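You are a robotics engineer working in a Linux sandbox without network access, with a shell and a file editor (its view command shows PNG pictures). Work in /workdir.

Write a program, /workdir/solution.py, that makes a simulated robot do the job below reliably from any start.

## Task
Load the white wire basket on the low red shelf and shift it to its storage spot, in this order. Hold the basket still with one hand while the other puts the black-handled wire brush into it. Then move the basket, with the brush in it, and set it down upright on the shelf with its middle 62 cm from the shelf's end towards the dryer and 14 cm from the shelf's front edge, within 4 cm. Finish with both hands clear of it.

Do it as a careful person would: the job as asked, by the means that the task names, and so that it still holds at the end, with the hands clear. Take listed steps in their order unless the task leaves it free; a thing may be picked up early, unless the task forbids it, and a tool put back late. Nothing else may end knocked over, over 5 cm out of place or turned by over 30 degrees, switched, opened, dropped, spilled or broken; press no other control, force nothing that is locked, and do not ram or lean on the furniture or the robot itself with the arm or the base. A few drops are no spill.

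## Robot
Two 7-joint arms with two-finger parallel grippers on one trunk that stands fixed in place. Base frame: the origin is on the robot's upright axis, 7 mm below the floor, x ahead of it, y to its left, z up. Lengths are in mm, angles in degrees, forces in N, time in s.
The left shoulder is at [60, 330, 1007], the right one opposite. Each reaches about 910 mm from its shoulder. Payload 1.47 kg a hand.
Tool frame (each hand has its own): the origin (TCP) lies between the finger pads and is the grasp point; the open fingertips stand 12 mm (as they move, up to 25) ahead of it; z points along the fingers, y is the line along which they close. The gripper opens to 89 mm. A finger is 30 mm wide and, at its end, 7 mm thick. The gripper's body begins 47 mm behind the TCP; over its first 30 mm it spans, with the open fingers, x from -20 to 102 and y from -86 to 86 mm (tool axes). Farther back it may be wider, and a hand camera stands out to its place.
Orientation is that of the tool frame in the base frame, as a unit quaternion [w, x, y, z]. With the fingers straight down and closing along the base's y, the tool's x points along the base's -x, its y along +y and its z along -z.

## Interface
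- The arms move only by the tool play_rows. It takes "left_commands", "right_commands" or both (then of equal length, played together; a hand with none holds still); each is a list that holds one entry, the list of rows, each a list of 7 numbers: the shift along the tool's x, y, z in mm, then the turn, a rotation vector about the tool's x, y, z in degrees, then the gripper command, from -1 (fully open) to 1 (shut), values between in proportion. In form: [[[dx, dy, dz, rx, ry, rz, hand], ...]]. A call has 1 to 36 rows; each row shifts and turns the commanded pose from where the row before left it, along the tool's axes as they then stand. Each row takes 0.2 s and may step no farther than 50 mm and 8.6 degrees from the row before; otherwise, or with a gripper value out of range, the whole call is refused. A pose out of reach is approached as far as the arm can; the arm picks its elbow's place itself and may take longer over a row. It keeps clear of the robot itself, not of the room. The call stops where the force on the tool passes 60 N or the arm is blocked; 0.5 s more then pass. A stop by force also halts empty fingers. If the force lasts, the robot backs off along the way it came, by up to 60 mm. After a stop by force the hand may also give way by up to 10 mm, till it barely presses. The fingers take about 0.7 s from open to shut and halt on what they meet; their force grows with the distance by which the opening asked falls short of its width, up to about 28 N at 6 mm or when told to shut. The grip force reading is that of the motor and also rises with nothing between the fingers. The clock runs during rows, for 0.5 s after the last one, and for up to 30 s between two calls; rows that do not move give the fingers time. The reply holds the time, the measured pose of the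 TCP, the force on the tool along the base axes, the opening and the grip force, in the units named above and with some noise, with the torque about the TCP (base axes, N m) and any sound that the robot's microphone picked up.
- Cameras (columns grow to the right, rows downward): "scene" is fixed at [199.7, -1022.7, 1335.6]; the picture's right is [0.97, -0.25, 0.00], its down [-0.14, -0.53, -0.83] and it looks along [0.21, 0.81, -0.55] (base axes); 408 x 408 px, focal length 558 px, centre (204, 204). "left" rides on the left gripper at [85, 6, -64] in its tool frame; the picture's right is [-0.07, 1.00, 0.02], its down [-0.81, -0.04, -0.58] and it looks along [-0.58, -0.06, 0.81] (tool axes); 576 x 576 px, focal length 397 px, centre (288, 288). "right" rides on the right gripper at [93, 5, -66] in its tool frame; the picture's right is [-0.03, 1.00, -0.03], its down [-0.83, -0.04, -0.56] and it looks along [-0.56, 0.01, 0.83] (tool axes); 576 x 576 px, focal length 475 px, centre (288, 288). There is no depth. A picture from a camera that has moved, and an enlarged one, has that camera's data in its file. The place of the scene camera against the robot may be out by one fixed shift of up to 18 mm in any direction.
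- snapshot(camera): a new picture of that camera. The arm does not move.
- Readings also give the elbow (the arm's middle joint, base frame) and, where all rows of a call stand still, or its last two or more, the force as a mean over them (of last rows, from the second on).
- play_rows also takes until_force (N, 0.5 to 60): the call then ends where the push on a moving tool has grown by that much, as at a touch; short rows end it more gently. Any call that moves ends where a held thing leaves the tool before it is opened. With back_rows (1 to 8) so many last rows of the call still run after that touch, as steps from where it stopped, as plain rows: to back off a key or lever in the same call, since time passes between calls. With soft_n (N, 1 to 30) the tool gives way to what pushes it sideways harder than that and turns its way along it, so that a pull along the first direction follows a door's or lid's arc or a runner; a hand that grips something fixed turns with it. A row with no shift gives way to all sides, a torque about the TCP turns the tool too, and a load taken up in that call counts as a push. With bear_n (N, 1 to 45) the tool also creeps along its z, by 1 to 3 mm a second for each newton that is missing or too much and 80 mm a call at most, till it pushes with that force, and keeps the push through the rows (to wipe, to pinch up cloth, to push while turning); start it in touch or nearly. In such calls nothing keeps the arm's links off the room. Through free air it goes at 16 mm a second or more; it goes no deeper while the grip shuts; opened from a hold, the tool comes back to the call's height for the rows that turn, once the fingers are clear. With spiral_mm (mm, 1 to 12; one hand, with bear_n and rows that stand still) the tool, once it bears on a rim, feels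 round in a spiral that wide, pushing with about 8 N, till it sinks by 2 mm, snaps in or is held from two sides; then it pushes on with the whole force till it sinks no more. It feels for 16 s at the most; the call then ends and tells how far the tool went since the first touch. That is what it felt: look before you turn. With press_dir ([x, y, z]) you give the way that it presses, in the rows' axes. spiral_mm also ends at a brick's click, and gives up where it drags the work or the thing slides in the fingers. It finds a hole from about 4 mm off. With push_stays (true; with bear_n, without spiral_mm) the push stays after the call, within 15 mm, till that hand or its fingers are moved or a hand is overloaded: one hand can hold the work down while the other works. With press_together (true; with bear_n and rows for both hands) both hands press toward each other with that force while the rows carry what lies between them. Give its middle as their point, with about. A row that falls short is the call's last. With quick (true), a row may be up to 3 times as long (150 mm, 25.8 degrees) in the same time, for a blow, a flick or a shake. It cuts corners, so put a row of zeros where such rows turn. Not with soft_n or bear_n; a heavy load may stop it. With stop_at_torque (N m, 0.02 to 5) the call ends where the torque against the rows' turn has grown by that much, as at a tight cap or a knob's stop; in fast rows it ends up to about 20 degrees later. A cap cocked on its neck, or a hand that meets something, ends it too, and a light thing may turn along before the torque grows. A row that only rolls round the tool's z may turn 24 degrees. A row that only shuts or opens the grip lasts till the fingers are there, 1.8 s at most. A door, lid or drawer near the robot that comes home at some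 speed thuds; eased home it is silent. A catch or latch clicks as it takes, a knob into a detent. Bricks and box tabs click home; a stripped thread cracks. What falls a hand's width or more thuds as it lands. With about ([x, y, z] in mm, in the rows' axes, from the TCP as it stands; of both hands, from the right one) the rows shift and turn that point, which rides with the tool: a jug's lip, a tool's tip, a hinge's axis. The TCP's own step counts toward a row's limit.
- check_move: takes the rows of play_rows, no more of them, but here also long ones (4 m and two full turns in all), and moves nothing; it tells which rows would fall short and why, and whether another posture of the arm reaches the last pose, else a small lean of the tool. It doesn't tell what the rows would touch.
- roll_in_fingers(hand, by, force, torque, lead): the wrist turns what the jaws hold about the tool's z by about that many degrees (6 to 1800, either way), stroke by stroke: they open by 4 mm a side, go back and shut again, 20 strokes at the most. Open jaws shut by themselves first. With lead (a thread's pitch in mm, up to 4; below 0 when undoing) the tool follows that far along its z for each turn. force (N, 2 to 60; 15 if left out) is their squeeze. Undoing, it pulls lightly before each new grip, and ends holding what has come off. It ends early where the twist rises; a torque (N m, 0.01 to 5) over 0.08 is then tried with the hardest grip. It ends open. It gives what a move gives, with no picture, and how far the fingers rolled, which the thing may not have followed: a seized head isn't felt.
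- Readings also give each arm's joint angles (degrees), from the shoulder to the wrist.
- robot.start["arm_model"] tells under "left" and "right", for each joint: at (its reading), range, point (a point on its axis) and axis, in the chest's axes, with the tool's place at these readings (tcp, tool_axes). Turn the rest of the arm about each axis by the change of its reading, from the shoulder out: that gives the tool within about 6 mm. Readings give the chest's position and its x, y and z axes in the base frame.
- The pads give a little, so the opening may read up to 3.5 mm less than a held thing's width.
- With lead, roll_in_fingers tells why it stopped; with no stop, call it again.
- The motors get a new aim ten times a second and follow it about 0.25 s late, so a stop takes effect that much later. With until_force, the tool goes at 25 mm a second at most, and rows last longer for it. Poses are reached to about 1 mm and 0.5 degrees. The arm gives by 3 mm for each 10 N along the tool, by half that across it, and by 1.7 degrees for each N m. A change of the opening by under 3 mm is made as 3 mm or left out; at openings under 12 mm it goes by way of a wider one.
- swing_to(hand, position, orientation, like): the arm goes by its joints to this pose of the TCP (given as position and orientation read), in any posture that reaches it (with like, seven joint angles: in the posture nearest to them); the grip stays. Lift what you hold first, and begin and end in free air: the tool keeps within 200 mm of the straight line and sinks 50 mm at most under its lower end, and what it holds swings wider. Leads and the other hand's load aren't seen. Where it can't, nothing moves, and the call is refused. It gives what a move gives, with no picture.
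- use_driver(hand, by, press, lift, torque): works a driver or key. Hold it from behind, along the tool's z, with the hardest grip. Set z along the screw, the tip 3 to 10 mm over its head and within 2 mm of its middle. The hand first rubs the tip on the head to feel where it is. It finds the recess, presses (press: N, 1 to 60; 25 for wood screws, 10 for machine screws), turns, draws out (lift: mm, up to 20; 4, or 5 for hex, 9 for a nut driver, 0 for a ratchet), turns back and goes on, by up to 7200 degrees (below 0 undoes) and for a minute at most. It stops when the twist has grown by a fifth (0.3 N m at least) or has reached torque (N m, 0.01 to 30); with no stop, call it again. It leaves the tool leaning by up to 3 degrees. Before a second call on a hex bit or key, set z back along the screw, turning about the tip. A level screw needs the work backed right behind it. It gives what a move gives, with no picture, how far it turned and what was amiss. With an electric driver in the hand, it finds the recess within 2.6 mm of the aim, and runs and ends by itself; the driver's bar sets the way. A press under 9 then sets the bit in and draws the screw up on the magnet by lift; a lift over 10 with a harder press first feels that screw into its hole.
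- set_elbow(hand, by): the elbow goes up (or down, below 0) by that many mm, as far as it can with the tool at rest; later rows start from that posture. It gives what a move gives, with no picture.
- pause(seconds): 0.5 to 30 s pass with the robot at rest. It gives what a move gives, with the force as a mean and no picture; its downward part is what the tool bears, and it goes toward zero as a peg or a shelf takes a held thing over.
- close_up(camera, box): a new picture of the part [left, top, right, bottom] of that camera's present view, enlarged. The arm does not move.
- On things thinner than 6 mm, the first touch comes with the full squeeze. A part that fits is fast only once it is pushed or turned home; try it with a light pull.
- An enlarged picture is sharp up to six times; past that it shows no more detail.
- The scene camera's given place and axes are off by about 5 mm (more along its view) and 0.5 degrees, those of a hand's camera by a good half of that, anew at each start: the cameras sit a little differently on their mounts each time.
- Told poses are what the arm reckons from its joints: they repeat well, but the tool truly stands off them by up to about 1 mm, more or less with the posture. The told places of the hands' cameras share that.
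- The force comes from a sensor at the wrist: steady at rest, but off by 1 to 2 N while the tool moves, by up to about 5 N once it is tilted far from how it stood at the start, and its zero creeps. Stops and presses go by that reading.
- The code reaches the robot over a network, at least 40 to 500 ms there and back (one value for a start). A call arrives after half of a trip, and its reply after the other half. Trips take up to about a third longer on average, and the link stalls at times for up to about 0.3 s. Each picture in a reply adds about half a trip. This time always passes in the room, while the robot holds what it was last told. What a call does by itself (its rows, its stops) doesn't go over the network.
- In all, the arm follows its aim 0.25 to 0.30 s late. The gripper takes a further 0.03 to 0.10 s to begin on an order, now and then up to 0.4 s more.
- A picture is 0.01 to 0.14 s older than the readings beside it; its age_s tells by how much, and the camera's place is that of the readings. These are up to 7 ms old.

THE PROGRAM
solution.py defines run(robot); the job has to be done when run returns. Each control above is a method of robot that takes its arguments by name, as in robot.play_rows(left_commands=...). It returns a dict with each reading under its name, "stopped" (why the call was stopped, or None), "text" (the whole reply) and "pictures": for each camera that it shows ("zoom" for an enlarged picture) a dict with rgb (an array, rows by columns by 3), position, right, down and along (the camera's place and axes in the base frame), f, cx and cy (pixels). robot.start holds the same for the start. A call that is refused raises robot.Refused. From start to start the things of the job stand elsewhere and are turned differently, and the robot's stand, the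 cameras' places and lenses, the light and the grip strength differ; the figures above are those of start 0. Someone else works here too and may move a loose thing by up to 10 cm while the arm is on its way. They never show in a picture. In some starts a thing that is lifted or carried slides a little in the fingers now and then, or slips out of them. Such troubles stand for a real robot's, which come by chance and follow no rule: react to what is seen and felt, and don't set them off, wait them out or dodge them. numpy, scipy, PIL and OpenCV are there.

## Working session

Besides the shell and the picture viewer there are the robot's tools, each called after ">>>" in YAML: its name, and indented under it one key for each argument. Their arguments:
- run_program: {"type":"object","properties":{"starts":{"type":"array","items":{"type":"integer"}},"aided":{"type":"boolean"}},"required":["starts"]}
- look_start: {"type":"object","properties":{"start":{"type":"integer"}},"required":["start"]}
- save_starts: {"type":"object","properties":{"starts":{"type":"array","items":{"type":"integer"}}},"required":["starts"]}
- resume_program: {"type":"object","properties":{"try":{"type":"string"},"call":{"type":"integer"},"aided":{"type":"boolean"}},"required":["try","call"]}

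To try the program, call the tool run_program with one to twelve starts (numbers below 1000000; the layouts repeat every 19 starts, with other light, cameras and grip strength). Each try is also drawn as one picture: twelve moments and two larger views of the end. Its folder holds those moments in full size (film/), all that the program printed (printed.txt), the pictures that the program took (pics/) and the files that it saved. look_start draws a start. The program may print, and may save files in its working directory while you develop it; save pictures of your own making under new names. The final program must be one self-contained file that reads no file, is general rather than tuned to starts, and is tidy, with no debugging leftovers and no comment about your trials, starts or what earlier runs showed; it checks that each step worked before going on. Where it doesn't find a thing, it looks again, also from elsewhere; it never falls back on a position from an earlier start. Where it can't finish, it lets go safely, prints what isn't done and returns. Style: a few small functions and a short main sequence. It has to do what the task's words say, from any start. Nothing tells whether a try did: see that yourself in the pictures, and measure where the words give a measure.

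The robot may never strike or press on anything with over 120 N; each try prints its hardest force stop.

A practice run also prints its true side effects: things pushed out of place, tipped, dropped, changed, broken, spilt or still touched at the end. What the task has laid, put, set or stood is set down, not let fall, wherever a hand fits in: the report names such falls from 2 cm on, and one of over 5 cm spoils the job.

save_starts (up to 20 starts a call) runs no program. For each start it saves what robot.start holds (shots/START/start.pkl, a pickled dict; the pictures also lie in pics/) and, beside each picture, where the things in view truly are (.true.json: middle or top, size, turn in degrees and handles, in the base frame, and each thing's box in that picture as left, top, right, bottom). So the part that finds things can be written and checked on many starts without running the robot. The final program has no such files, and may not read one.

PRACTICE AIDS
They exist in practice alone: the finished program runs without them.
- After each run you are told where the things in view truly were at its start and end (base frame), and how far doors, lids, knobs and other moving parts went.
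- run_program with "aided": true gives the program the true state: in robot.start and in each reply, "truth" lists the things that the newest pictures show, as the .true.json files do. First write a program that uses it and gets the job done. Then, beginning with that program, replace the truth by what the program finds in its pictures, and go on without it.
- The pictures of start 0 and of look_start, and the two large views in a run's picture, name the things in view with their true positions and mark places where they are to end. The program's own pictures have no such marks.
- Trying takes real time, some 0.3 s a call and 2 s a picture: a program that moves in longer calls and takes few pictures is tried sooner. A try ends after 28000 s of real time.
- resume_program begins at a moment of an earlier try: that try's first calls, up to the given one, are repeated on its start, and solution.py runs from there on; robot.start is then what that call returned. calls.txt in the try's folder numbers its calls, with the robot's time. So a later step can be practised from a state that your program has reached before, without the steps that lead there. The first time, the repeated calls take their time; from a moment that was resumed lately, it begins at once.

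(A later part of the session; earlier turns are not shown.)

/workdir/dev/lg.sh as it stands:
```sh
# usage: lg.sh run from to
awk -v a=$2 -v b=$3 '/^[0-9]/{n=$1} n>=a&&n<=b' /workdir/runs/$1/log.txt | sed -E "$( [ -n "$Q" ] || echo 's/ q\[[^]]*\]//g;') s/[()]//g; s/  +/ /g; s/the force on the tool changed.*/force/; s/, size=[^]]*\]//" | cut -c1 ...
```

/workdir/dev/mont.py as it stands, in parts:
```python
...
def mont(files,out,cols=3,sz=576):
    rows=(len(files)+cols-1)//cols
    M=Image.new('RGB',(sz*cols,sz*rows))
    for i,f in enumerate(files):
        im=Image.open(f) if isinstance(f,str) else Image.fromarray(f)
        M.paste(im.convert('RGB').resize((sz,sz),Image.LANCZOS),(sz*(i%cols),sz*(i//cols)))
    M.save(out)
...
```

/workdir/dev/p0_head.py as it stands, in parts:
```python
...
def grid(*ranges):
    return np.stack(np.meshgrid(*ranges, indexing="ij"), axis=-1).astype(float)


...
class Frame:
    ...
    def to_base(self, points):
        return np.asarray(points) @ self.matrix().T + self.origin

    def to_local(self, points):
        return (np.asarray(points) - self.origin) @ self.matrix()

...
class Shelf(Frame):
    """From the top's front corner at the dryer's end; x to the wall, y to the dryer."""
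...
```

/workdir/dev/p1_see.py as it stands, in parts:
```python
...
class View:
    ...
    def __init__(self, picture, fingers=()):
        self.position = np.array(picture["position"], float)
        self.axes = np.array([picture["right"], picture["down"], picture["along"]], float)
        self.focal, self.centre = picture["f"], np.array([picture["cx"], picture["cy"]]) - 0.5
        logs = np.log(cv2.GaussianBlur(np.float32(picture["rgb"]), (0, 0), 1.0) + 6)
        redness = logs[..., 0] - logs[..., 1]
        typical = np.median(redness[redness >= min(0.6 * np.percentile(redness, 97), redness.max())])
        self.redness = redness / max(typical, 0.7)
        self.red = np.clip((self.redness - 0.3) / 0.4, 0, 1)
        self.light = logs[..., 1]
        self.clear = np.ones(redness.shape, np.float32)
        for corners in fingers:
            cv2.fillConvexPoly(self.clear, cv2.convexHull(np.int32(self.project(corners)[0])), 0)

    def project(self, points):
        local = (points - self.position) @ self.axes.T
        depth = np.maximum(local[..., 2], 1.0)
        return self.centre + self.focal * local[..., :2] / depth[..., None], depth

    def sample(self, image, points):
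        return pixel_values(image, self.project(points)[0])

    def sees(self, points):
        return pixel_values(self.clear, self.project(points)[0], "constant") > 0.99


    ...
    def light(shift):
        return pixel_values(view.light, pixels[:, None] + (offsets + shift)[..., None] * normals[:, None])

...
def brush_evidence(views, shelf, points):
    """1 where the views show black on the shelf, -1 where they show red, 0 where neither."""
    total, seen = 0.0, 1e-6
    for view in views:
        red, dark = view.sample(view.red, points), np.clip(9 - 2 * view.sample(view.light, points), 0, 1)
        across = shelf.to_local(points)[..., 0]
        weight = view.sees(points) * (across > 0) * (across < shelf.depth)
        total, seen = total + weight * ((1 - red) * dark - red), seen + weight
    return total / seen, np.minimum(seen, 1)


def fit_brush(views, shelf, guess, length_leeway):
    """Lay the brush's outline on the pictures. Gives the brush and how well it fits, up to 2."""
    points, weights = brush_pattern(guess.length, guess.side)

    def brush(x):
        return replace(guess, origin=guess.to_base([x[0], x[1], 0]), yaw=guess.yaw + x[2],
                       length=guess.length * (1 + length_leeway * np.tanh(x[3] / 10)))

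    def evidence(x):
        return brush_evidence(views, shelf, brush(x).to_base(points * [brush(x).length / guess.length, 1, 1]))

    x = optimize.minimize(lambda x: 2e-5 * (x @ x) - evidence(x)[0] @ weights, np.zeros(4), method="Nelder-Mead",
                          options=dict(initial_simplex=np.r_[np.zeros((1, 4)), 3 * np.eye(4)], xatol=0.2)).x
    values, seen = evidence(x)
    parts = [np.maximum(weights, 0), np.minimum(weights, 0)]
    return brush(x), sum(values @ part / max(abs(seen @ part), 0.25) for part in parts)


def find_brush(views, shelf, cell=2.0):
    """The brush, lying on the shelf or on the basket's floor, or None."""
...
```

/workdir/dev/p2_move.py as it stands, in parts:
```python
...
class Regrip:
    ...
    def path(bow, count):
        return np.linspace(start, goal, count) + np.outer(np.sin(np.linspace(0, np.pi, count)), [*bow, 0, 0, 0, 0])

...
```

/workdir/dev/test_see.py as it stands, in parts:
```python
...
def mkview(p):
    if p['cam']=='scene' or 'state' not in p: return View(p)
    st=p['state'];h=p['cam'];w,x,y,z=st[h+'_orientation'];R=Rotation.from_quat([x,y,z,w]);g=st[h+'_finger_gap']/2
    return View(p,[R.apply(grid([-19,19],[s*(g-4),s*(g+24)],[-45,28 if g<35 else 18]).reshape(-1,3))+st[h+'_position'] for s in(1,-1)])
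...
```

```bash
cd /workdir && ls runs | tail -20; cat dev/test_plan.py; cat dev/layouts.py; cat dev/test_see.py; cat dev/fk.py; cat dev/mont.py
```

```text
014_start0
014_start1
014_start14
014_start8
015_start0
015_start14
016_start0
017_start0
018_start0
019_start0
020_start0
021_start2
022_start0
022_start14
022_start15
022_start2
022_start6
022_start8
023_start0
024_start0
import sys
exec(''.join(open(f'dev/{p}.py').read() for p in('p0_head','p1_see','p2_move','layouts')))
for s in range(19):
    rig,sc,Br=layout(s); S=sc.shelf; t0=time.time()
    b,h=(plan_regrip(rig,sc,Br,p) for p in(sc.shelf_places(),Br.place())); t1=time.time()
    P=rate(rig,sc,b.middle,b.place)[0]; Q=rate(rig,sc,b.end,b.place)[0]; L,lm=plan_lay(rig,sc,b.middle,sc.basket_places(b.middle.hand),P[0])
    o=f"{s:2d} {b.middle.hand[0]} {S.to_local(b.place[0,:3])[:2]} y{P[0,3]:.0f},{Q[0,3]:.0f} m{b.merit:.1f} here {max(h.merit,-99):.1f} lay rm{sc.room_for(L[None],b.middle.load)[0]:.0f} re{rig.spare_reach(b.middle.hand,L[None])[0]:.0f}"
    H=plan_pinch(rig,sc,Br,dict.fromkeys(SIDE,either_way(b.place))); t2=time.time()
    if H:
        st=rate(rig,sc,H,Br.place())[0][0]; g=plan_lay(rig,sc,H,either_way(b.place),st)[0]; rig.pose=lambda h:st
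        p,c=plan_path(rig,sc,H.hand,raised(g,15),H.load)
        o+=f" | {H.hand[0]} {H.grip[[0,4,5]]} y{st[3]:.0f}>{g[3]:.0f} rm{sc.room_for(st[None],None)[0]:.0f} path {sc.room_for(p,H.load).min():.0f} {c}"
    print(o)
print(t1-t0,t2-t1,time.time()-t2)
import json,pickle,time
np.set_printoptions(suppress=True,precision=0,linewidth=200)
class R: pass
def layout(s):
    T={}
    for c in('scene','left','right'):
        for x in json.load(open(f'shots/{s}/pics/000_{c}.true.json'))['things']: T.setdefault(x['name'],x)
    r=R(); r.start=pickle.load(open(f'shots/{s}/start.pkl','rb')); rig=Rig(r)
    sh=T['low red shelf']; S=Shelf(Frame(np.array(sh['top']),sh['yaw']).to_base([-140,840,0]),sh['yaw'],282)
    b=T['freezer basket']; B=Basket(np.array([*b['centre'][:2],sh['top'][2]+3.5]),S.yaw+wrap(b['yaw']-S.yaw,180),np.array(BASKET_SIZE))
    t=T['wire brush']; Br=Brush(Frame(np.array(t['centre']),t['yaw']).to_base([0,-12,0]),t['yaw'],190,1)
    cl=[S.to_base(grid([258,270],np.arange(-1100,-790,10),[5,20,35]).reshape(-1,3))]
    for n,rad,h,dflt in(('wood filler tube',30,290,[190,-915,0]),('enamel paint can',60,250,[50,-1005,0])):
        c=S.to_local(T[n]['centre'])*[1,1,0] if n in T else np.array(dflt)
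        g=grid(np.arange(-rad,rad+1,10),np.arange(-rad,rad+1,10),np.arange(0,h,15)).reshape(-1,3)
        cl.append(S.to_base(c+g[np.hypot(*g.T[:2])<=rad]))
    return rig,Scene(S,B,np.concatenate(cl)),Br
import sys,glob,pickle,time
exec(open('dev/p0_head.py').read()+open('dev/p1_see.py').read())
np.set_printoptions(suppress=True,precision=1,linewidth=200)
def mkview(p):
    if p['cam']=='scene' or 'state' not in p: return View(p)
    st=p['state'];h=p['cam'];w,x,y,z=st[h+'_orientation'];R=Rotation.from_quat([x,y,z,w]);g=st[h+'_finger_gap']/2
    return View(p,[R.apply(grid([-19,19],[s*(g-4),s*(g+24)],[-45,28 if g<35 else 18]).reshape(-1,3))+st[h+'_position'] for s in(1,-1)])
Q=[]
_fb=fit_basket
def fit_basket(*a): r=_fb(*a); Q.append(round(float(r[1]),2)); return r
_fr=fit_brush
def fit_brush(*a): r=_fr(*a); Q.append(round(float(r[1]),2)); return r
def q(): r=list(Q); Q.clear(); return r
if __name__=='__main__':
  for f in sorted(glob.glob('runs/00[78]_start*/pics.pkl')):
    P=pickle.load(open(f,'rb')); T={}
    for p in P:
        for t in p['truth']: T.setdefault(t['name'],t)
    sh=T['low red shelf']; TS=Frame(np.array(sh['top']),sh['yaw']); TS=Frame(TS.to_base([-140,840,0]),sh['yaw'])
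    V=lambda tags,cams=('left','right','scene'):[mkview(p) for p in P if p['tag'] in tags and p['cam'] in cams]
    se=lambda s: f"{TS.to_local(s.origin).round().astype(int)} {s.yaw-TS.yaw:.1f} d{s.depth:.0f}" if s else None
    tb=T['freezer basket']; be=lambda b: f"{(b.origin-[*tb['centre'][:2],tb['foot_top_z'][0]+3.5]).round().astype(int)} {wrap(b.yaw-tb['yaw'],180):.1f} {max(q())}" if b else f'None {q()}'
    tr=T['wire brush']; re=lambda b: f"{Frame(np.array(tr['centre']),tr['yaw']).to_local(b.origin)[:2].round().astype(int)} {wrap(b.yaw-tr['yaw']):.0f} L{b.length:.0f} s{b.side} {q()}" if b else f'None {q()}'
    t0=time.time(); v=V(('start','lookout'),('left','right')); z=rough_shelf_height(v); s0=find_shelf(V(('lookout',),('left','right')),z)
    z=rough_shelf_height(V(('survey',))); s1=find_shelf(V(('survey',)),z); b=find_basket(V(('survey',),('left',)),s1); s2=find_shelf(V(('survey',)),b.origin[2]-3.5)
    print(f.split('/')[1][9:],'rough',se(s0),round(z-sh['top'][2]),'fine',se(s2),'B',be(b),b.size,'ends',[be(find_basket([v],s2,b.size)) for v in V(('end',))])
    if 'brush' in sys.argv: print('      brush',re(find_brush(V(('survey',),('right',)),s2)),'|',re(find_brush(V(('above',)),s2)),f'{time.time()-t0:.0f}s')
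import pickle,numpy as np
from scipy.spatial.transform import Rotation as R
def fk(s,h,q):
    m=pickle.load(open(f'/workdir/shots/{s}/start.pkl','rb'))['arm_model'][h]
    P=np.r_[m['point'],[m['tcp']]].astype(float); A=np.array(m['axis'],float)
    for i in range(7):
        r=R.from_rotvec(A[i]*np.radians(q[i]-m['at'][i])); P[i+1:]=r.apply(P[i+1:]-P[i])+P[i]
        if i<6: A[i+1:]=r.apply(A[i+1:])
    return (P+[0,0,1007]).round().astype(int)
import sys
from PIL import Image
def mont(files,out,cols=3,sz=576):
    rows=(len(files)+cols-1)//cols
    M=Image.new('RGB',(sz*cols,sz*rows))
    for i,f in enumerate(files):
        im=Image.open(f) if isinstance(f,str) else Image.fromarray(f)
        M.paste(im.convert('RGB').resize((sz,sz),Image.LANCZOS),(sz*(i%cols),sz*(i//cols)))
    M.save(out)
if __name__=='__main__': mont(sys.argv[3:],'/workdir/dev/m.png',int(sys.argv[1]),int(sys.argv[2]))
```

```bash
cd /workdir && Q=1 sh dev/lg.sh 022_start2 10 200 | cut -c1-190
```

```text
10 t19.3 survey |l 534 66 944 a 4 0 25 F -0.4 0.1 0.0 g 88.9 q[-73 -12 104 125 -6 32 42] |r 565 -452 944 a 4 0 25 F -0.3 1.3 -1.5 g 88.9 q[26 -3 -41 132 14 27 -30]
11 snap left #6 look<survey
12 snap right #7 look<survey
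 find_shelf Shelf[369.5, 479.2, 457.5], yaw=3.75, depth=287.0
 fit_basket Basket[533.3, 48.7, 472.2], yaw=-13.70, 0.59
 fit_basket Basket[522. , 41.7, 475.9], yaw=-13.83, 0.89
 fit_basket Basket[519.7, 32.7, 475.4], yaw=-13.83, 0.81
 find_shelf Shelf[375. , 471.5, 472.4], yaw=3.75, depth=280.0
 find_clutter 1246, 915.99
13 t29.8 rise_to<travel |l 534 66 953 a 4 0 25 F -0.4 0.5 0.0 g 88.9 q[-71 -11 102 124 -7 33 42]
14 t31.6 travel<stand_back |l 525 170 952 a 4 -0 25 F -0.4 0.2 -0.1 g 88.9 q[-35 -14 56 137 2 28 24]
15 t32.8 rise_to<travel |r 565 -452 953 a 4 0 25 F 0.4 1.6 -1.4 g 88.9 q[26 -4 -41 132 12 28 -28]
16 t36.1 travel<stand_back |r 550 -209 951 a 4 -0 25 F -0.1 1.2 -1.7 g 88.9 q[33 -6 -18 136 -14 27 22]
17 snap left #8 look<look_around
18 snap right #9 look<look_around
 fit_basket Basket[521.6, 41.9, 475.7], yaw=-13.83, 0.88
 fit_brush -1, 1.38
 fit_brush 0, 1.58
 fit_brush 1, 1.87
 find_brush Brush[ 539.4, -314.1, 481.9], yaw=134.26, length=179.79, side=1
 plan_regrip 'right', [ 80. , -777.9], 318.75, -1.0
 plan_regrip 'right', [ 112.7, -794.7], 314.26, -2.41
 plan_pinch 'right', [-12. , 0. , 12.5, 0. , 0. , 0. ]
19 t42.9 travel<stand_back |l 532 66 953 a 4 0 25 F -0.2 0.1 -0.3 g 88.9 q[-69 -11 100 125 -7 33 42]
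20 t44.4 jaws<take_brush |r 550 -210 951 a 4 -0 25 F -0.4 1.5 -1.5 g 46.4 q[33 -6 -18 136 -14 27 22]
21 t49.6 travel<take_brush |r 546 -322 830 a 134 0 -0 F -0.5 0.2 0.1 g 46.4 q[26 16 -26 123 10 43 -140]
22 t52.1 take_brush<advance_brush |r 549 -323 674 a 134 0 -0 F -0.4 0.1 0.5 g 46.4 q[19 38 -16 121 24 24 -151]
23 t58.0 feel_to<take_brush |r 550 -322 550 a 134 0 -0 F -0.2 0.0 0.4 g 46.4 q[12 58 -7 111 28 12 -154]
24 snap right #10 look<take_brush
 brush_is_gone False
25 t61.0 feel_to<take_brush |r 548 -323 509 a 134 -0 0 F -0.2 0.2 0.2 g 46.4 q[9 65 -5 106 28 10 -155]
26 t64.5 touch_down<take_brush |r 548 -323 488 a 134 -0 0 F -0.3 0.1 0.7 g 46.4 q[9 69 -5 102 30 9 -156] STOP row 13 right hand: force
27 t65.8 lift<take_brush |r 548 -322 490 a 134 -0 0 F -0.1 -0.1 0.2 g 46.4 q[9 69 -5 103 30 9 -156]
28 t67.3 jaws<take_brush |r 548 -322 490 a 134 -0 0 F -0.2 0.0 0.2 g 18.0 q[9 69 -5 103 30 9 -156]
29 t68.6 rise_to<travel |r 548 -322 505 a 134 -0 0 F -0.5 0.2 -0.5 g 18.0 q[10 66 -5 105 29 10 -156]
30 t70.0 travel<lay_brush |r 514 -307 505 a 138 0 -0 F -0.6 0.4 -0.4 g 18.0 q[9 64 -2 113 24 3 -155]
31 t73.1 touch_down<lay_brush |r 515 -307 490 a 138 0 0 F -0.3 0.3 1.3 g 18.0 q[8 67 -1 110 24 3 -155] STOP row 11 right hand: force
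32 t74.4 jaws<lay_brush |r 514 -307 490 a 139 -0 -0 F -0.2 0.4 0.2 g 38.1 q[8 67 -1 111 24 2 -155]
33 t78.9 rise_to<lay_brush |r 515 -307 832 a 139 -0 -0 F -0.4 0.2 0.2 g 38.1 q[25 10 -23 131 6 40 -140]
34 t80.3 jaws<let_go |l 532 66 953 a 4 -0 25 F -0.4 0.4 0.0 g 49.9 q[-69 -11 100 125 -6 33 42] |r 515 -306 832 a 139 -0 -0 F -0.5 0.1 0.0 g 49.9 q[26 10 -22 131 6 40 -140]
35 t82.1 travel<stand_back |l 525 170 952 a 4 0 25 F -0.2 0.2 0.2 g 49.9 q[-36 -14 56 137 2 28 24]
36 t84.0 rise_to<travel |r 514 -306 952 a 139 -0 -0 F -0.3 0.1 0.1 g 49.9 q[25 -2 -22 122 -1 60 -135]
37 t89.1 travel<stand_back |r 551 -208 952 a 4 -0 25 F -0.1 1.3 -1.5 g 49.9 q[21 -6 -6 135 -12 27 20]
38 snap left #11 look<look_around
39 snap right #12 look<look_around
 fit_basket Basket[521.6, 41.7, 475.5], yaw=-13.74, 0.87
 fit_brush -1, 1.29
 fit_brush 0, 1.49
 fit_brush 1, 1.78
 find_brush Brush[ 508.3, -298.1, 481.9], yaw=138.49, length=179.44, side=1
 plan_regrip 'right', [ 80. , -778.2], 318.75, -1.01
 plan_regrip 'right', [ 82.7, -776.8], 318.49, -1.01
40 t96.7 travel<stand_back |r 571 -517 952 a 4 -0 25 F 0.0 0.8 -1.8 g 49.9 q[9 2 -32 125 23 32 -44]
41 t98.0 jaws<take_brush |l 525 170 952 a 4 0 25 F -0.3 0.5 0.2 g 70.0 q[-36 -14 57 137 2 28 25]
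42 t105.9 travel<take_brush |l 392 -213 835 a 138 0 -27 F -0.4 0.1 -0.1 g 70.0 q[13 43 54 106 -74 38 -112]
43 t108.6 take_brush<take_firmly |l 420 -236 679 a 138 0 -27 F -0.4 0.3 0.0 g 70.0 q[25 65 40 90 -93 32 -103]
44 t114.6 feel_to<take_brush |l 438 -252 554 a 139 -0 -27 F -0.5 0.2 0.0 g 70.0 q[33 86 34 67 -95 28 -106]
45 snap left #13 look<take_brush
 brush_is_gone False
46 t117.8 feel_to<take_brush |l 444 -258 514 a 138 -0 -27 F -0.3 0.1 -0.2 g 70.0 q[36 95 34 56 -92 27 -111]
47 t122.0 touch_down<take_brush |l 444 -258 487 a 138 -0 -27 F -0.8 0.4 0.7 g 70.0 q[38 101 35 48 -91 26 -115] STOP row 16 left hand: force
48 t123.1 lift<take_brush |l 444 -257 490 a 138 -0 -27 F -0.5 0.3 -0.1 g 70.0 q[38 100 34 49 -91 26 -114]
49 t125.2 jaws<take_brush |l 444 -257 491 a 138 -0 -27 F -0.1 -0.6 2.0 g 43.1 q[38 100 34 49 -91 26 -114]
50 t126.7 lift<take_firmly |l 444 -257 507 a 138 -0 -27 F -0.7 0.4 -0.9 g 43.1 q[37 96 34 54 -92 26 -112]
51 t128.0 jaws<take_brush |r 570 -517 952 a 4 -0 25 F -0.4 0.8 -1.7 g 46.0 q[9 2 -32 126 23 32 -44]
52 t131.9 travel<take_brush |r 514 -304 833 a -42 -0 -15 F 0.0 -0.3 -0.1 g 46.0 q[20 17 -22 119 18 58 28]
53 t134.4 take_brush<take_firmly |r 513 -302 677 a -42 -0 -15 F 0.4 0.0 -0.3 g 46.0 q[16 38 -15 118 31 41 18]
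54 t140.3 feel_to<take_brush |r 514 -303 553 a -41 0 -15 F 0.3 -0.4 -0.6 g 46.0 q[10 58 -8 108 37 31 12]
55 snap right #14 look<take_brush
 brush_is_gone False
56 t143.4 feel_to<take_brush |r 514 -303 512 a -41 0 -15 F 0.3 0.1 -0.1 g 46.0 q[8 65 -6 103 37 28 11]
57 t146.8 touch_down<take_brush |r 514 -303 491 a -41 0 -15 F 0.4 -0.5 0.4 g 46.0 q[8 68 -6 100 37 27 11] STOP row 13 right hand: force
58 t147.8 lift<take_brush |r 514 -302 493 a -41 0 -15 F 0.3 -0.1 -0.4 g 46.0 q[8 68 -6 100 37 28 11]
59 t149.4 jaws<take_brush |r 514 -302 492 a -41 0 -15 F 0.2 -0.1 -0.5 g 18.0 q[8 68 -6 100 38 28 11]
60 t150.7 jaws<take_firmly |l 444 -257 508 a 139 0 -27 F -0.3 0.3 -0.1 g 65.1 q[37 96 34 54 -92 26 -112]
61 t154.3 take_firmly<advance_brush |l 395 -214 822 a 139 0 -27 F -0.5 0.4 -0.1 g 65.1 q[16 43 49 106 -74 36 -112]
62 t155.6 jaws<take_end |l 395 -214 822 a 139 0 -27 F -0.5 0.4 -0.1 g 50.4 q[16 43 49 105 -74 36 -112]
63 t156.8 rise_to<travel |l 394 -214 832 a 139 -0 -27 F -0.5 0.3 -0.5 g 50.4 q[16 42 50 106 -72 37 -113]
64 t164.7 travel<take_end |l 567 221 833 a -14 0 30 F -0.5 0.5 -0.1 g 50.4 q[5 12 6 142 -4 -4 1]
65 t166.6 take_end<put_in |l 566 222 698 a -14 0 30 F -0.4 0.3 0.0 g 50.4 q[11 38 0 137 -3 -25 -0]
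66 snap left #15 look<take_end
 fit_basket Basket[523.7, 43.7, 474.3], yaw=-13.72, 0.75
67 t168.8 take_end<put_in |l 568 224 677 a -13 0 30 F -0.6 0.2 0.1 g 50.4 q[11 42 0 135 -3 -27 -0]
68 t171.7 feel_to<take_end |l 568 224 626 a -14 0 30 F -0.5 0.2 0.0 g 50.4 q[10 52 0 130 -3 -32 -0]
69 snap left #16 look<take_end
 fit_basket Basket[523.5, 43.7, 474.1], yaw=-13.82, 0.71
70 t174.0 jaws<take_end |l 567 223 626 a -14 -0 30 F -1.7 -2.2 0.2 g 14.7 q[10 52 1 130 -4 -32 -0]
71 t177.0 rise_to<travel |r 513 -304 742 a -41 0 -15 F 0.3 0.1 -0.3 g 18.0 q[16 28 -17 120 25 47 22]
72 t180.4 travel<lay_brush |r 521 23 741 a -84 -0 -15 F 0.2 0.5 -1.4 g 18.0 q[46 38 -12 107 38 35 89]
73 t190.6 feel_to<lay_brush |r 520 21 508 a -84 -0 -15 F 0.6 0.6 -1.2 g 18.0 q[37 73 -0 86 46 19 77]
74 t193.0 touch_down<lay_brush |r 521 21 498 a -84 -0 -15 F -0.4 -0.4 0.4 g 18.0 q[37 75 -0 84 46 19 77] STOP row 8 right hand: force
75 t194.3 jaws<lay_brush |r 521 21 498 a -84 -0 -15 F 0.6 0.0 -1.1 g 37.6 q[37 75 -0 84 46 19 77]
76 t198.8 rise_to<lay_brush |r 521 22 831 a -84 -0 -15 F 0.3 0.1 -0.6 g 37.6 q[48 27 -16 107 30 44 96]
77 t200.9 jaws<stand_back |l 568 225 626 a -14 -0 30 F -0.5 0.2 0.1 g 49.9 q[9 52 1 130 -4 -31 -0] |r 520 22 832 a -84 -0 -15 F 0.4 0.2 -1.0 g 49.5 q[48 27 -16 107 30 44 96]
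78 t203.6 rise_to<stand_back |l 567 225 832 a -14 -0 30 F -0.6 0.1 -0.1 g 49.9 q[-2 12 12 143 -7 -4 2]
79 t205.5 rise_to<travel |r 519 21 952 a -84 -0 -15 F 0.5 0.6 -1.1 g 49.5 q[49 17 -18 101 22 58 104]
80 t209.7 travel<stand_back |r 550 -209 953 a 4 -0 25 F 0.4 1.5 -1.1 g 49.5 q[40 -7 -25 135 -17 27 24]
81 t212.3 rise_to<travel |l 568 225 952 a -14 -1 30 F -0.5 0.3 0.1 g 49.9 q[-14 -6 26 138 12 18 -12]
82 t214.3 travel<stand_back |l 525 171 953 a 4 0 25 F -0.5 0.4 0.0 g 49.9 q[-22 -11 43 137 -6 28 30]
83 snap left #17 look<look_around
84 snap right #18 look<look_around
 fit_basket Basket[523.8, 46.3, 475.1], yaw=-13.42, 0.86
 fit_brush -1, 0.93
 fit_brush 0, 1.11
 fit_brush 1, 1.15
 find_brush Brush[518.6, 28.1, 481.9], yaw=96.86, length=193.83, side=1
85 t218.9 jaws<take_end |l 525 171 953 a 3 -0 25 F -0.6 0.6 0.0 g 49.9 q[-22 -11 43 137 -6 28 30]
86 t221.8 travel<take_end |l 566 227 834 a -13 0 30 F -0.5 0.5 0.1 g 49.9 q[-22 14 25 138 -55 -0 43]
87 t223.9 take_end<shift_basket |l 567 226 697 a -13 0 30 F -0.3 0.4 0.3 g 49.9 q[-20 40 24 119 -132 9 112]
88 snap left #19 look<take_end
 fit_basket Basket[525.8, 47.8, 474.1], yaw=-13.43, 0.77
89 t226.7 take_end<shift_basket |l 569 230 677 a -14 -0 35 F -0.5 0.4 0.1 g 49.9 q[-28 46 33 120 -149 17 122]
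90 t229.6 feel_to<take_end |l 570 228 626 a -13 -0 35 F -0.3 0.3 0.1 g 49.9 q[-29 56 33 116 -153 22 122]
91 snap left #20 look<take_end
 fit_basket Basket[525.2, 48.4, 471.9], yaw=-14.16, 0.76
92 t231.8 jaws<take_end |l 569 226 627 a -14 -1 35 F -0.6 -2.1 0.4 g 14.7 q[-29 56 33 116 -154 22 122]
93 t232.9 jaws<take_end |r 550 -209 953 a 4 -0 25 F 0.3 1.6 -1.6 g 49.5 q[39 -7 -24 135 -17 27 24]
94 t234.9 travel<take_end |r 482 -132 832 a -13 -0 15 F -0.3 1.4 -0.6 g 49.5 q[43 6 -16 138 -19 26 57]
95 t236.7 take_end<shift_basket |r 482 -133 696 a -13 -0 15 F -0.1 0.9 -0.5 g 49.5 q[46 31 -19 137 -16 3 59]
96 snap right #21 look<take_end
 fit_basket Basket[527.9, 47.3, 461.7], yaw=-13.23, 0.86
97 t239.3 take_end<shift_basket |r 485 -134 664 a -13 0 15 F -0.1 0.7 -0.5 g 49.5 q[44 37 -18 135 -15 -1 60]
98 t242.3 feel_to<take_end |r 486 -133 615 a -13 0 15 F 0.0 0.8 0.1 g 49.5 q[44 47 -17 130 -14 -7 60]
99 snap right #22 look<take_end
 fit_basket Basket[527.2, 47.7, 461.5], yaw=-13.10, 0.8
100 t244.3 jaws<take_end |r 486 -134 615 a -13 1 15 F -0.1 -0.8 0.7 g 14.3 q[43 47 -16 131 -14 -8 60]
101 t246.5 lift<carry_basket |l 569 228 655 a -14 -1 35 F -0.4 2.9 -2.5 g 14.7 q[-29 50 33 118 -151 19 123] |r 486 -134 644 a -13 1 15 F -0.2 -1.8 -2.6 g 14.3 q[43 41 -17 133 -14 -4 59]
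102 t250.6 carry_basket<shift_basket |l 542 48 653 a 4 -1 35 F -0.7 4.0 -1.7 g 14.7 q[-3 55 38 114 -118 44 127] |r 569 -323 646 a 4 1 15 F 0.3 -2.4 -3.7 g 14.7 q[-7 43 2 125 -35 -3 26]
103 t254.9 touch_down<shift_basket |l 543 46 626 a 4 -1 35 F -0.9 4.0 -0.4 g 14.7 q[-2 59 37 112 -121 45 129] |r 570 -324 619 a 4 1 15 F 0.7 -2.5 -3.7 g 14.7 q[-5 48 -0 123 -35 -6 26] STOP r
104 t256.4 jaws<stand_back |l 543 46 626 a 4 0 35 F -0.4 0.4 0.0 g 50.4 q[-1 59 37 111 -120 45 128] |r 569 -322 619 a 4 -0 15 F -0.2 0.6 -0.8 g 49.9 q[-3 48 -2 123 -34 -6 26]
105 t259.3 rise_to<stand_back |l 543 47 832 a 4 0 35 F -0.6 0.5 0.1 g 50.4 q[-15 28 52 124 -87 39 105] |r 568 -322 833 a 4 -0 15 F 0.1 0.7 -0.4 g 49.9 q[-30 13 30 133 -14 22 7]
106 t261.3 rise_to<travel |l 542 46 952 a 4 0 35 F -0.3 0.6 0.0 g 50.4 q[-28 9 65 124 -56 36 80]
107 t263.0 travel<stand_back |l 525 170 953 a 3 -0 25 F -0.2 0.3 0.3 g 50.4 q[-27 -12 48 137 -3 28 28]
108 t265.0 rise_to<travel |r 568 -322 952 a 4 -0 15 F 0.0 0.6 -0.8 g 49.9 q[-33 -2 34 126 3 41 -5]
109 t266.7 travel<stand_back |r 550 -208 953 a 4 0 25 F -0.1 1.0 -1.8 g 49.9 q[-27 -8 41 136 1 26 11]
110 snap left #23 look<look_around
111 snap right #24 look<look_around
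 fit_basket Basket[ 553.4, -138.4, 475.7], yaw=3.66, 0.72
 fit_brush -1, 1.06
 fit_brush 0, 1.13
 fit_brush 1, 1.34
 find_brush Brush[ 552.2, -158.5, 481.9], yaw=114.89, length=192.03, side=1
```

```bash
cd /workdir && cat > /tmp/a.py <<'E'
import pickle,glob,sys
sys.path.insert(0,'dev')
from mont import mont
for f in sorted(glob.glob('runs/0[12]*_start*/pics.pkl')):
    P=pickle.load(open(f,'rb'))
    print(f.split('/')[1],len(P),[i for i,p in enumerate(P) if 'look_around' in p['tag']][::2])
P=pickle.load(open('runs/022_start0/pics.pkl','rb'))
mont([p['rgb'] for p in P[-6:]],'dev/m.png',3,500)
E
python3 /tmp/a.py; sh dev/lg.sh 022_start0 60 400 | tail -40 | cut -c1-150; ls runs/022_start0
```

```text
014_start0 93 [8, 15, 34, 53, 72, 91]
014_start1 20 [8, 18]
014_start14 93 [8, 15, 34, 53, 72, 91]
014_start8 20 [8, 18]
015_start0 18 [8]
015_start14 26 [8]
022_start0 47 [8, 11, 15, 19, 23, 27, 31, 35, 41, 43, 45]
022_start14 25 [8, 11, 17, 23]
022_start15 26 [8, 11, 14, 20, 22, 24]
022_start2 25 [8, 11, 17, 23]
022_start6 38 [8, 11, 14, 17, 20, 23, 26, 29, 32, 35]
022_start8 63 [8, 11, 15, 17, 21, 23, 27, 29, 33, 35, 39, 41, 45, 47, 51, 53, 57, 59]
 fit_basket Basket[485. , 118.1, 481.8], yaw=9.29, 0.47
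255 t639.3 jaws<take_end |l 455 303 634 a 9 -1 15 F 1.0 2.1 -0.8 g 14.9
256 t642.3 rise_to<travel |r 443 -328 749 a -74 0 -15 F 0.4 -0.1 -1.3 g 17.5
257 t646.9 travel<lay_brush |r 490 96 747 a -81 -0 -15 F 0.6 0.1 -2.0 g 17.5
258 t656.7 feel_to<lay_brush |r 489 97 520 a -81 0 -15 F 0.3 -0.4 -1.4 g 18.2
259 t659.0 touch_down<lay_brush |r 490 98 511 a -81 0 -15 F 0.0 -0.6 0.5 g 18.2 STOP row 6 right hand: force
260 t660.3 jaws<lay_brush |r 489 98 511 a -81 0 -15 F 0.4 -0.1 -0.4 g 38.0
261 t664.0 rise_to<lay_brush |r 491 98 838 a -81 1 -15 F 0.8 -0.2 -0.8 g 38.0
262 t665.4 jaws<stand_back |l 455 303 635 a 9 -1 15 F 1.0 0.2 -0.7 g 50.2 |r 491 98 838 a -81 0 -15 F 0.8 -0.1 -0.6 g 50.2
263 t668.3 rise_to<stand_back |l 455 303 839 a 9 -1 15 F 0.9 0.2 -0.8 g 50.2
264 t670.2 rise_to<travel |r 491 98 959 a -81 0 -15 F 0.8 -0.2 -0.5 g 50.2
265 t674.3 travel<stand_back |r 503 -220 958 a -3 -0 25 F -0.1 -0.2 -0.2 g 50.2
266 t676.2 rise_to<travel |l 454 303 958 a 9 -1 15 F 0.9 0.2 -0.8 g 50.2
267 t678.2 travel<stand_back |l 520 158 957 a -3 0 25 F 0.9 0.3 -0.3 g 50.2
268 snap left #41 look<look_around
269 snap right #42 look<look_around
 fit_basket Basket[484. , 117.2, 481.4], yaw=8.83, 0.76
 fit_brush -1, 0.87
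 fit_brush 0, 0.73
 fit_brush 1, 1.02
 find_brush None
270 t683.4 travel<stand_back |r 497 -341 958 a -3 -0 25 F -0.3 -0.3 -0.6 g 50.2
271 t685.1 travel<stand_back |l 515 40 959 a -3 0 25 F 1.2 0.4 -0.8 g 50.2
272 snap left #43 look<look_around
273 snap right #44 look<look_around
 fit_basket Basket[484.3, 117.5, 481.9], yaw=8.85, 0.92
 fit_brush -1, 0.88
 fit_brush 0, 1.08
 fit_brush 1, 1.01
 find_brush None
274 t691.2 travel<stand_back |l 525 269 956 a -3 -0 25 F 1.3 -0.1 -0.6 g 50.2
275 t693.8 travel<stand_back |r 508 -110 960 a -3 0 25 F 0.0 -0.1 -0.1 g 50.2
276 snap left #45 look<look_around
277 snap right #46 look<look_around
 fit_basket Basket[484.4, 117.6, 481.7], yaw=8.80, 0.69
 fit_brush -1, 0.83
 fit_brush 0, 0.83
 fit_brush 1, 0.94
 find_brush None
278 t698.2 jaws<let_go |l 526 269 957 a -3 -0 25 F 1.1 0.1 -0.6 g 50.2 |r 508 -110 960 a -3 0 25 F 0.0 -0.2 -0.4 g 50.2
calls.txt
film
film.png
log.txt
pics
pics.pkl
printed.txt
solution.py
```

View /workdir/dev/m.png

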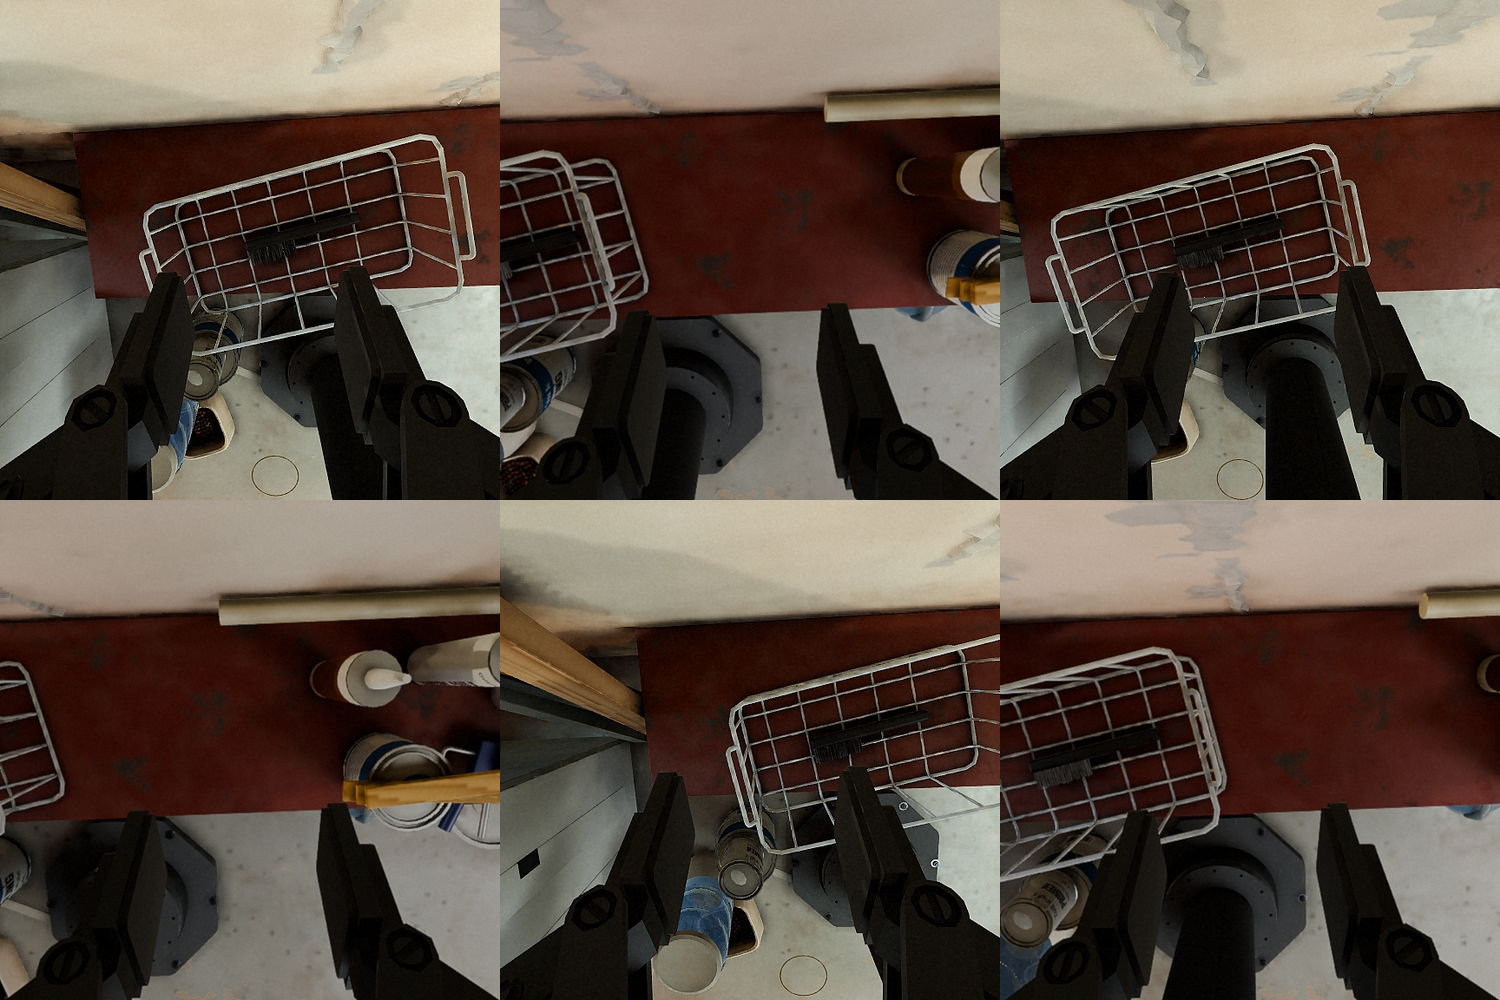

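```bash
cd /workdir && cat > /tmp/a.py <<'E'
import sys; sys.path.insert(0,'dev')
from test_see import *
from mont import mont
ims=[]
for f,i in(('022_start0',41),('022_start0',46),('022_start2',17),('022_start14',17)):
    p=pickle.load(open(f'runs/{f}/pics.pkl','rb'))[i]; v=mkview(p)
    g=lambda a:np.uint8(np.clip(a,0,1)*255)[100:460,100 if i!=46 else 0:][:,:360]
    ims+=[g((p['rgb']/255.)**0.5),g(v.redness/1.2),g(v.red),g((v.light-1.8)/3.5)]
    print(p['rgb'][262:272:3,350:360:4].reshape(-1,3).tolist())
mont(ims,'dev/m.png',4,360)
E
python3 /tmp/a.py
```

```text
[[13, 7, 3], [16, 10, 9], [14, 10, 8], [20, 16, 12], [17, 12, 10], [19, 15, 12], [13, 10, 6], [17, 13, 9], [21, 17, 14], [23, 21, 18], [21, 17, 18], [4, 0, 0]]
[[65, 22, 14], [66, 24, 15], [65, 22, 13], [65, 21, 13], [68, 26, 18], [65, 23, 13], [65, 22, 13], [68, 25, 17], [64, 24, 15], [63, 21, 11], [67, 23, 15], [62, 23, 14]]
[[57, 23, 18], [51, 13, 9], [46, 20, 10], [62, 15, 13], [60, 14, 12], [58, 13, 12], [73, 19, 15], [72, 18, 15], [71, 19, 15], [77, 19, 17], [76, 17, 15], [74, 15, 13]]
[[67, 10, 14], [67, 11, 13], [66, 9, 13], [68, 10, 14], [69, 13, 17], [70, 13, 17], [65, 10, 13], [64, 13, 16], [67, 13, 15], [57, 13, 15], [59, 15, 18], [61, 13, 16]]
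```

View /workdir/dev/m.png

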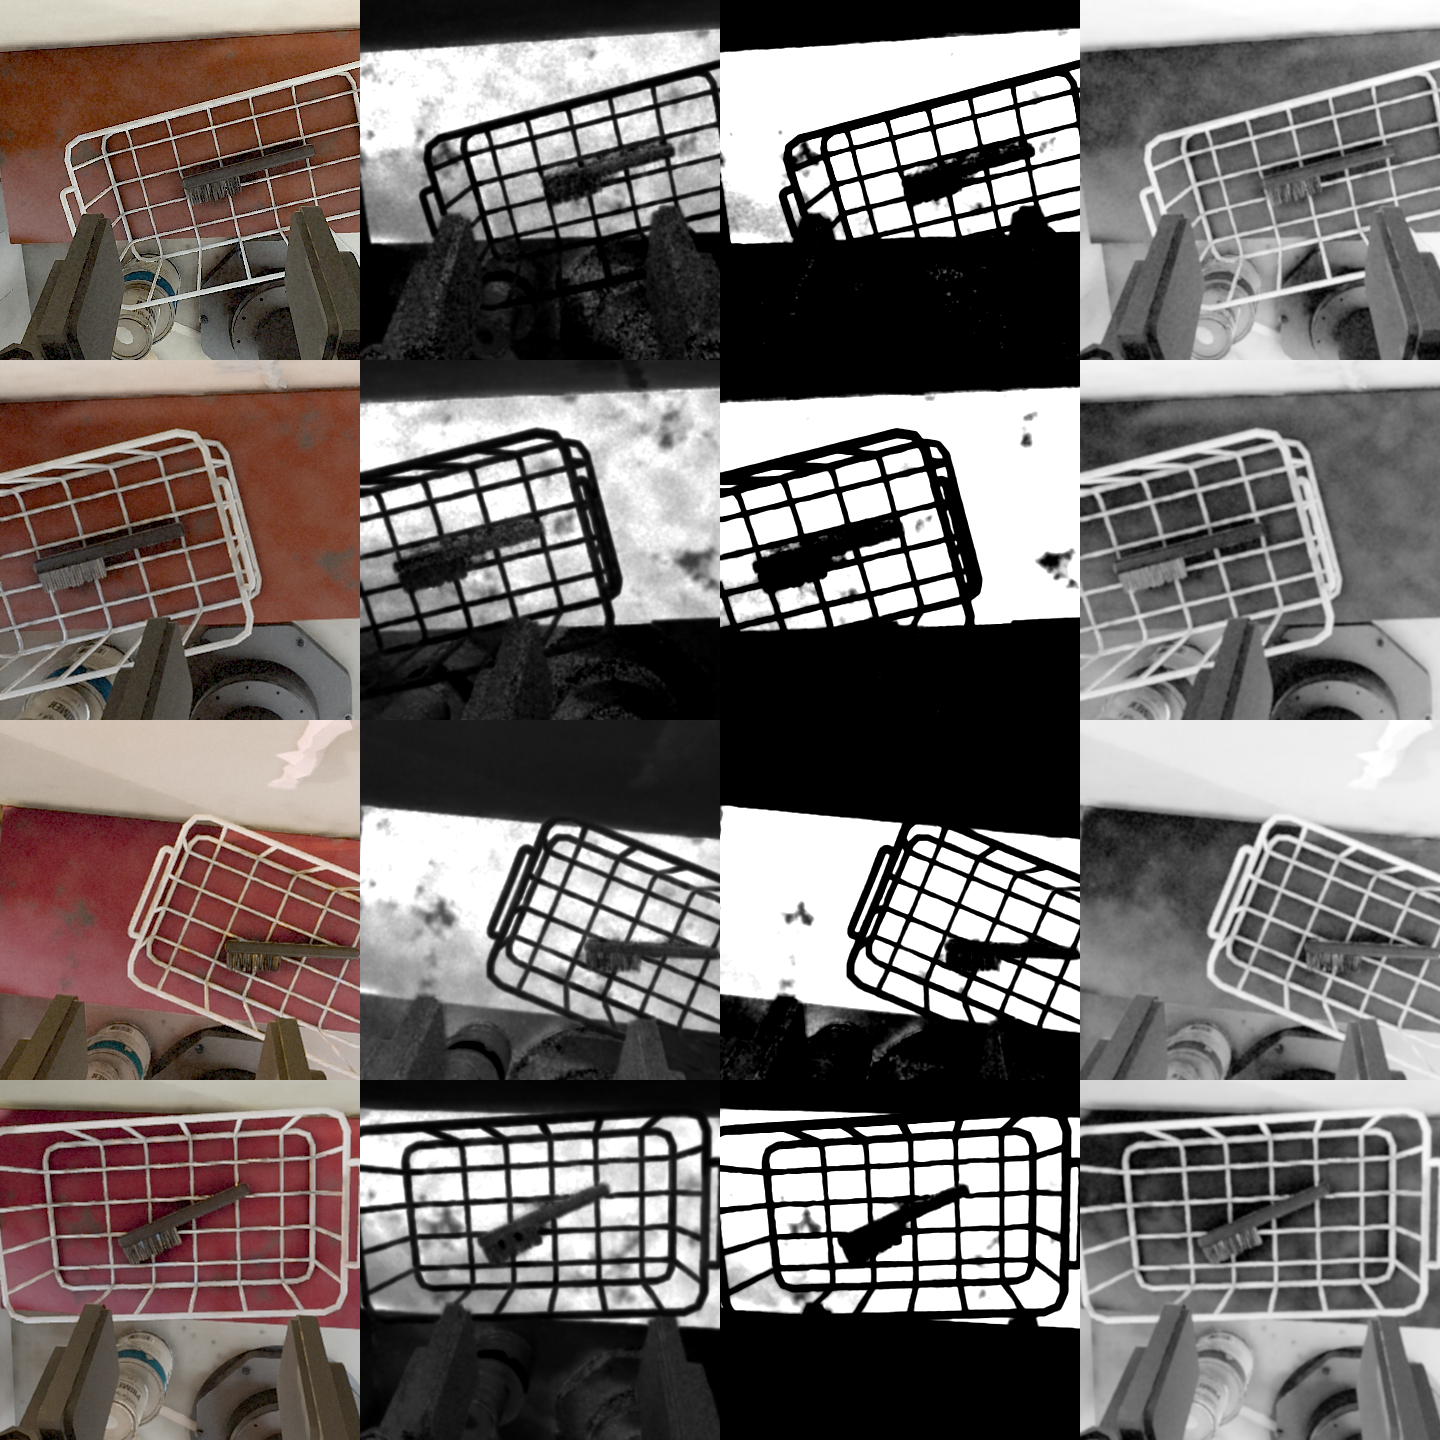

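```bash
cd /workdir && nproc && cat > dev/t_brush.py <<'E'
import sys; sys.path.insert(0,'dev')
import test_see as T
from test_see import *
import re
from multiprocessing import Pool
def shelf_of(run):
    l=[x for x in open(f'runs/{run}/log.txt') if 'find_shelf' in x and 'Shelf' in x][-1]
    v=[float(x) for x in re.findall(r'-?\d+\.?\d*',l)]
    return Shelf(np.array(v[:3]),v[3],v[4])
def one(a):
    run,i=a; P=pickle.load(open(f'runs/{run}/pics.pkl','rb')); S=shelf_of(run)
    V=[mkview(p) for p in P[i:i+2]]
    fits=[]; f0=T.fit_brush
    def spy(*a): r=f0(*a); fits.append(r); return r
    T.fit_brush=spy; find_brush(V,S); b,qq=max(fits,key=lambda f:f[1]+0.1*abs(f[0].side)); qs=[round(float(f[1]),2) for f in fits]; fits.clear()
    for v in V: cv2.fillConvexPoly(v.clear,cv2.convexHull(np.int32(v.project(b.to_base(grid([-110,110],[-45,45],[0]).reshape(-1,3)))[0])),0)
    find_brush(V,S); fb,fq=max(fits,key=lambda f:f[1]); T.fit_brush=f0
    return f"{run} {i} at {S.to_local(b.origin)[:2].round()} y{b.yaw:.0f} L{b.length:.0f} s{b.side} {qs} | false {fq:.2f} {S.to_local(fb.origin)[:2].round()}"
if __name__=='__main__':
    J=[]
    for pat in sys.argv[1:]:
      for f in sorted(glob.glob(f'runs/{pat}/pics.pkl')):
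        P=pickle.load(open(f,'rb')); I=[i for i,p in enumerate(P) if 'look_around' in p['tag']][::2]
        J+=[(f.split('/')[1],i) for i in sorted(set(I[:1]+I[-3:]))]
    with Pool(4) as p: print('\n'.join(p.map(one,J)))
E
python3 - <<'E'
s=open('dev/p1_see.py').read()
s=s.replace('''        self.light = logs[..., 1]
''','''        self.light = logs[..., 1]
        # The shelf as if no thin wires lay over it, and what is dark and not next to anything light.
        self.bare = cv2.morphologyEx(self.red, cv2.MORPH_CLOSE, cv2.getStructuringElement(cv2.MORPH_ELLIPSE, (7, 7)))
        self.black = (1 - self.bare) * np.clip(9.5 - 2 * ndimage.maximum_filter(self.light, 5), 0, 1)
''')
s=s.replace('''        red, dark = view.sample(view.red, points), np.clip(9 - 2 * view.sample(view.light, points), 0, 1)
        across = shelf.to_local(points)[..., 0]
        weight = view.sees(points) * (across > 0) * (across < shelf.depth)
        total, seen = total + weight * ((1 - red) * dark - red), seen + weight
    return total / seen, np.minimum(seen, 1)
''','''        red, black = view.sample(view.bare, points), view.sample(view.black, points)
        across = shelf.to_local(points)[..., 0]
        weight = view.sees(points) * (across > 0) * (across < shelf.depth)
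        total, seen = total + weight * (black - red), seen + weight * (black + red)
    return total / np.maximum(seen, 1), np.minimum(seen, 1)
''').replace("total, seen = 0.0, 1e-6","total, seen = 0.0, 0.0").replace("max(abs(seen @ part), 0.25)","max(abs(seen @ part), 0.5)")
open('dev/p1_see.py','w').write(s)
E
time python3 dev/t_brush.py '022_start*' '014_start[18]'
```

```text
2
022_start0 8 at [ 118. -738.] y78 L185 s1 [1.32, 1.55, 1.86] | false 1.24 [   95. -1036.]
022_start0 41 at [ 105. -366.] y101 L191 s1 [1.07, 0.86, 1.2] | false 1.22 [   94. -1034.]
022_start0 43 at [ 106. -368.] y100 L187 s1 [1.09, 0.99, 1.22] | false 1.33 [  212. -1022.]
022_start0 45 at [ 104. -371.] y101 L205 s1 [0.92, 0.81, 1.09] | false 0.87 [169.   7.]
022_start14 8 at [ 108. -701.] y105 L186 s1 [1.39, 1.57, 1.89] | false 1.10 [184.   4.]
022_start14 11 at [  83. -581.] y108 L172 s1 [1.23, 1.61, 1.84] | false 1.10 [187.   4.]
022_start14 17 at [ 147. -267.] y75 L190 s1 [1.31, 1.33, 1.57] | false 1.03 [186.   6.]
022_start14 23 at [ 140. -639.] y71 L191 s1 [1.19, 1.37, 1.56] | false 0.83 [186.   6.]
022_start15 8 at [ 148. -695.] y-180 L186 s1 [1.4, 1.53, 1.89] | false 0.82 [135.   5.]
022_start15 20 at [ 101. -674.] y87 L190 s1 [1.34, 1.36, 1.7] | false 1.41 [   98. -1034.]
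022_start15 22 at [ 104. -673.] y88 L187 s1 [1.34, 1.38, 1.72] | false 1.42 [ 281. -960.]
022_start15 24 at [ 103. -673.] y87 L188 s1 [1.37, 1.39, 1.73] | false 1.45 [ 281. -955.]
022_start2 8 at [ 112. -794.] y134 L180 s1 [1.4, 1.6, 1.88] | false 0.94 [251.  86.]
022_start2 11 at [  83. -777.] y139 L179 s1 [1.38, 1.57, 1.87] | false 0.94 [258.  81.]
022_start2 17 at [ 114. -450.] y97 L191 s1 [1.23, 1.22, 1.52] | false 0.90 [253.  84.]
022_start2 23 at [ 135. -639.] y115 L189 s1 [1.24, 1.32, 1.58] | false 0.95 [257.  83.]
022_start6 8 at [ 204. -747.] y52 L183 s1 [1.34, 1.5, 1.81] | false 1.33 [   53. -1031.]
022_start6 29 at [ 204. -747.] y52 L183 s1 [1.34, 1.5, 1.82] | false 1.31 [   53. -1030.]
022_start6 32 at [ 204. -748.] y52 L184 s1 [1.35, 1.49, 1.81] | false 1.23 [   54. -1031.]
022_start6 35 at [ 204. -747.] y52 L183 s1 [1.33, 1.53, 1.82] | false 1.29 [   54. -1036.]
022_start8 8 at [ 137. -622.] y-172 L192 s1 [1.36, 1.5, 1.79] | false 0.94 [ 225. -249.]
022_start8 53 at [ 144. -611.] y-102 L187 s1 [1.36, 1.38, 1.7] | false 1.21 [  61. -949.]
022_start8 57 at [ 140. -614.] y-101 L183 s1 [1.37, 1.31, 1.64] | false 1.15 [ 288. -464.]
022_start8 59 at [ 143. -611.] y-101 L188 s1 [1.36, 1.38, 1.71] | false 1.22 [  60. -952.]
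014_start1 8 at [ 103. -837.] y-21 L185 s1 [1.4, 1.59, 1.91] | false 0.87 [137.   5.]
014_start1 18 at [ 147. -621.] y68 L191 s1 [1.38, 1.5, 1.85] | false 0.89 [183.   5.]
014_start8 8 at [ 137. -622.] y-172 L192 s1 [1.34, 1.49, 1.79] | false 0.93 [ 225. -247.]
014_start8 18 at [ 131. -603.] y114 L191 s1 [1.21, 1.22, 1.54] | false 0.92 [  65. -949.]
real	0m56.473s
user	1m46.001s
sys	0m5.039s
```

```bash
cd /workdir && cat > /tmp/a.py <<'E'
import sys; sys.path.insert(0,'dev')
from t_brush import *
from mont import mont
ims=[]
for f,i,u in(('022_start0',41,366),('022_start0',46,366),('022_start2',17,450),('022_start15',21,950)):
    p=pickle.load(open(f'runs/{f}/pics.pkl','rb'))[i]; v=mkview(p); S=shelf_of(f)
    pts=S.to_base(grid(np.arange(300,0,-1),-u-np.arange(-150,150),[10])[:,:,0])
    g=lambda a:np.uint8(np.clip(v.sample(np.float32(a),pts),0,1)*255)
    ims+=[np.dstack([g((p['rgb'][...,c]/255.)**0.5) for c in range(3)]),g(v.redness/1.2),g(v.bare),g(v.black)]
mont(ims,'dev/m.png',4,300)
E
python3 /tmp/a.py
```

```text
(no output)
```

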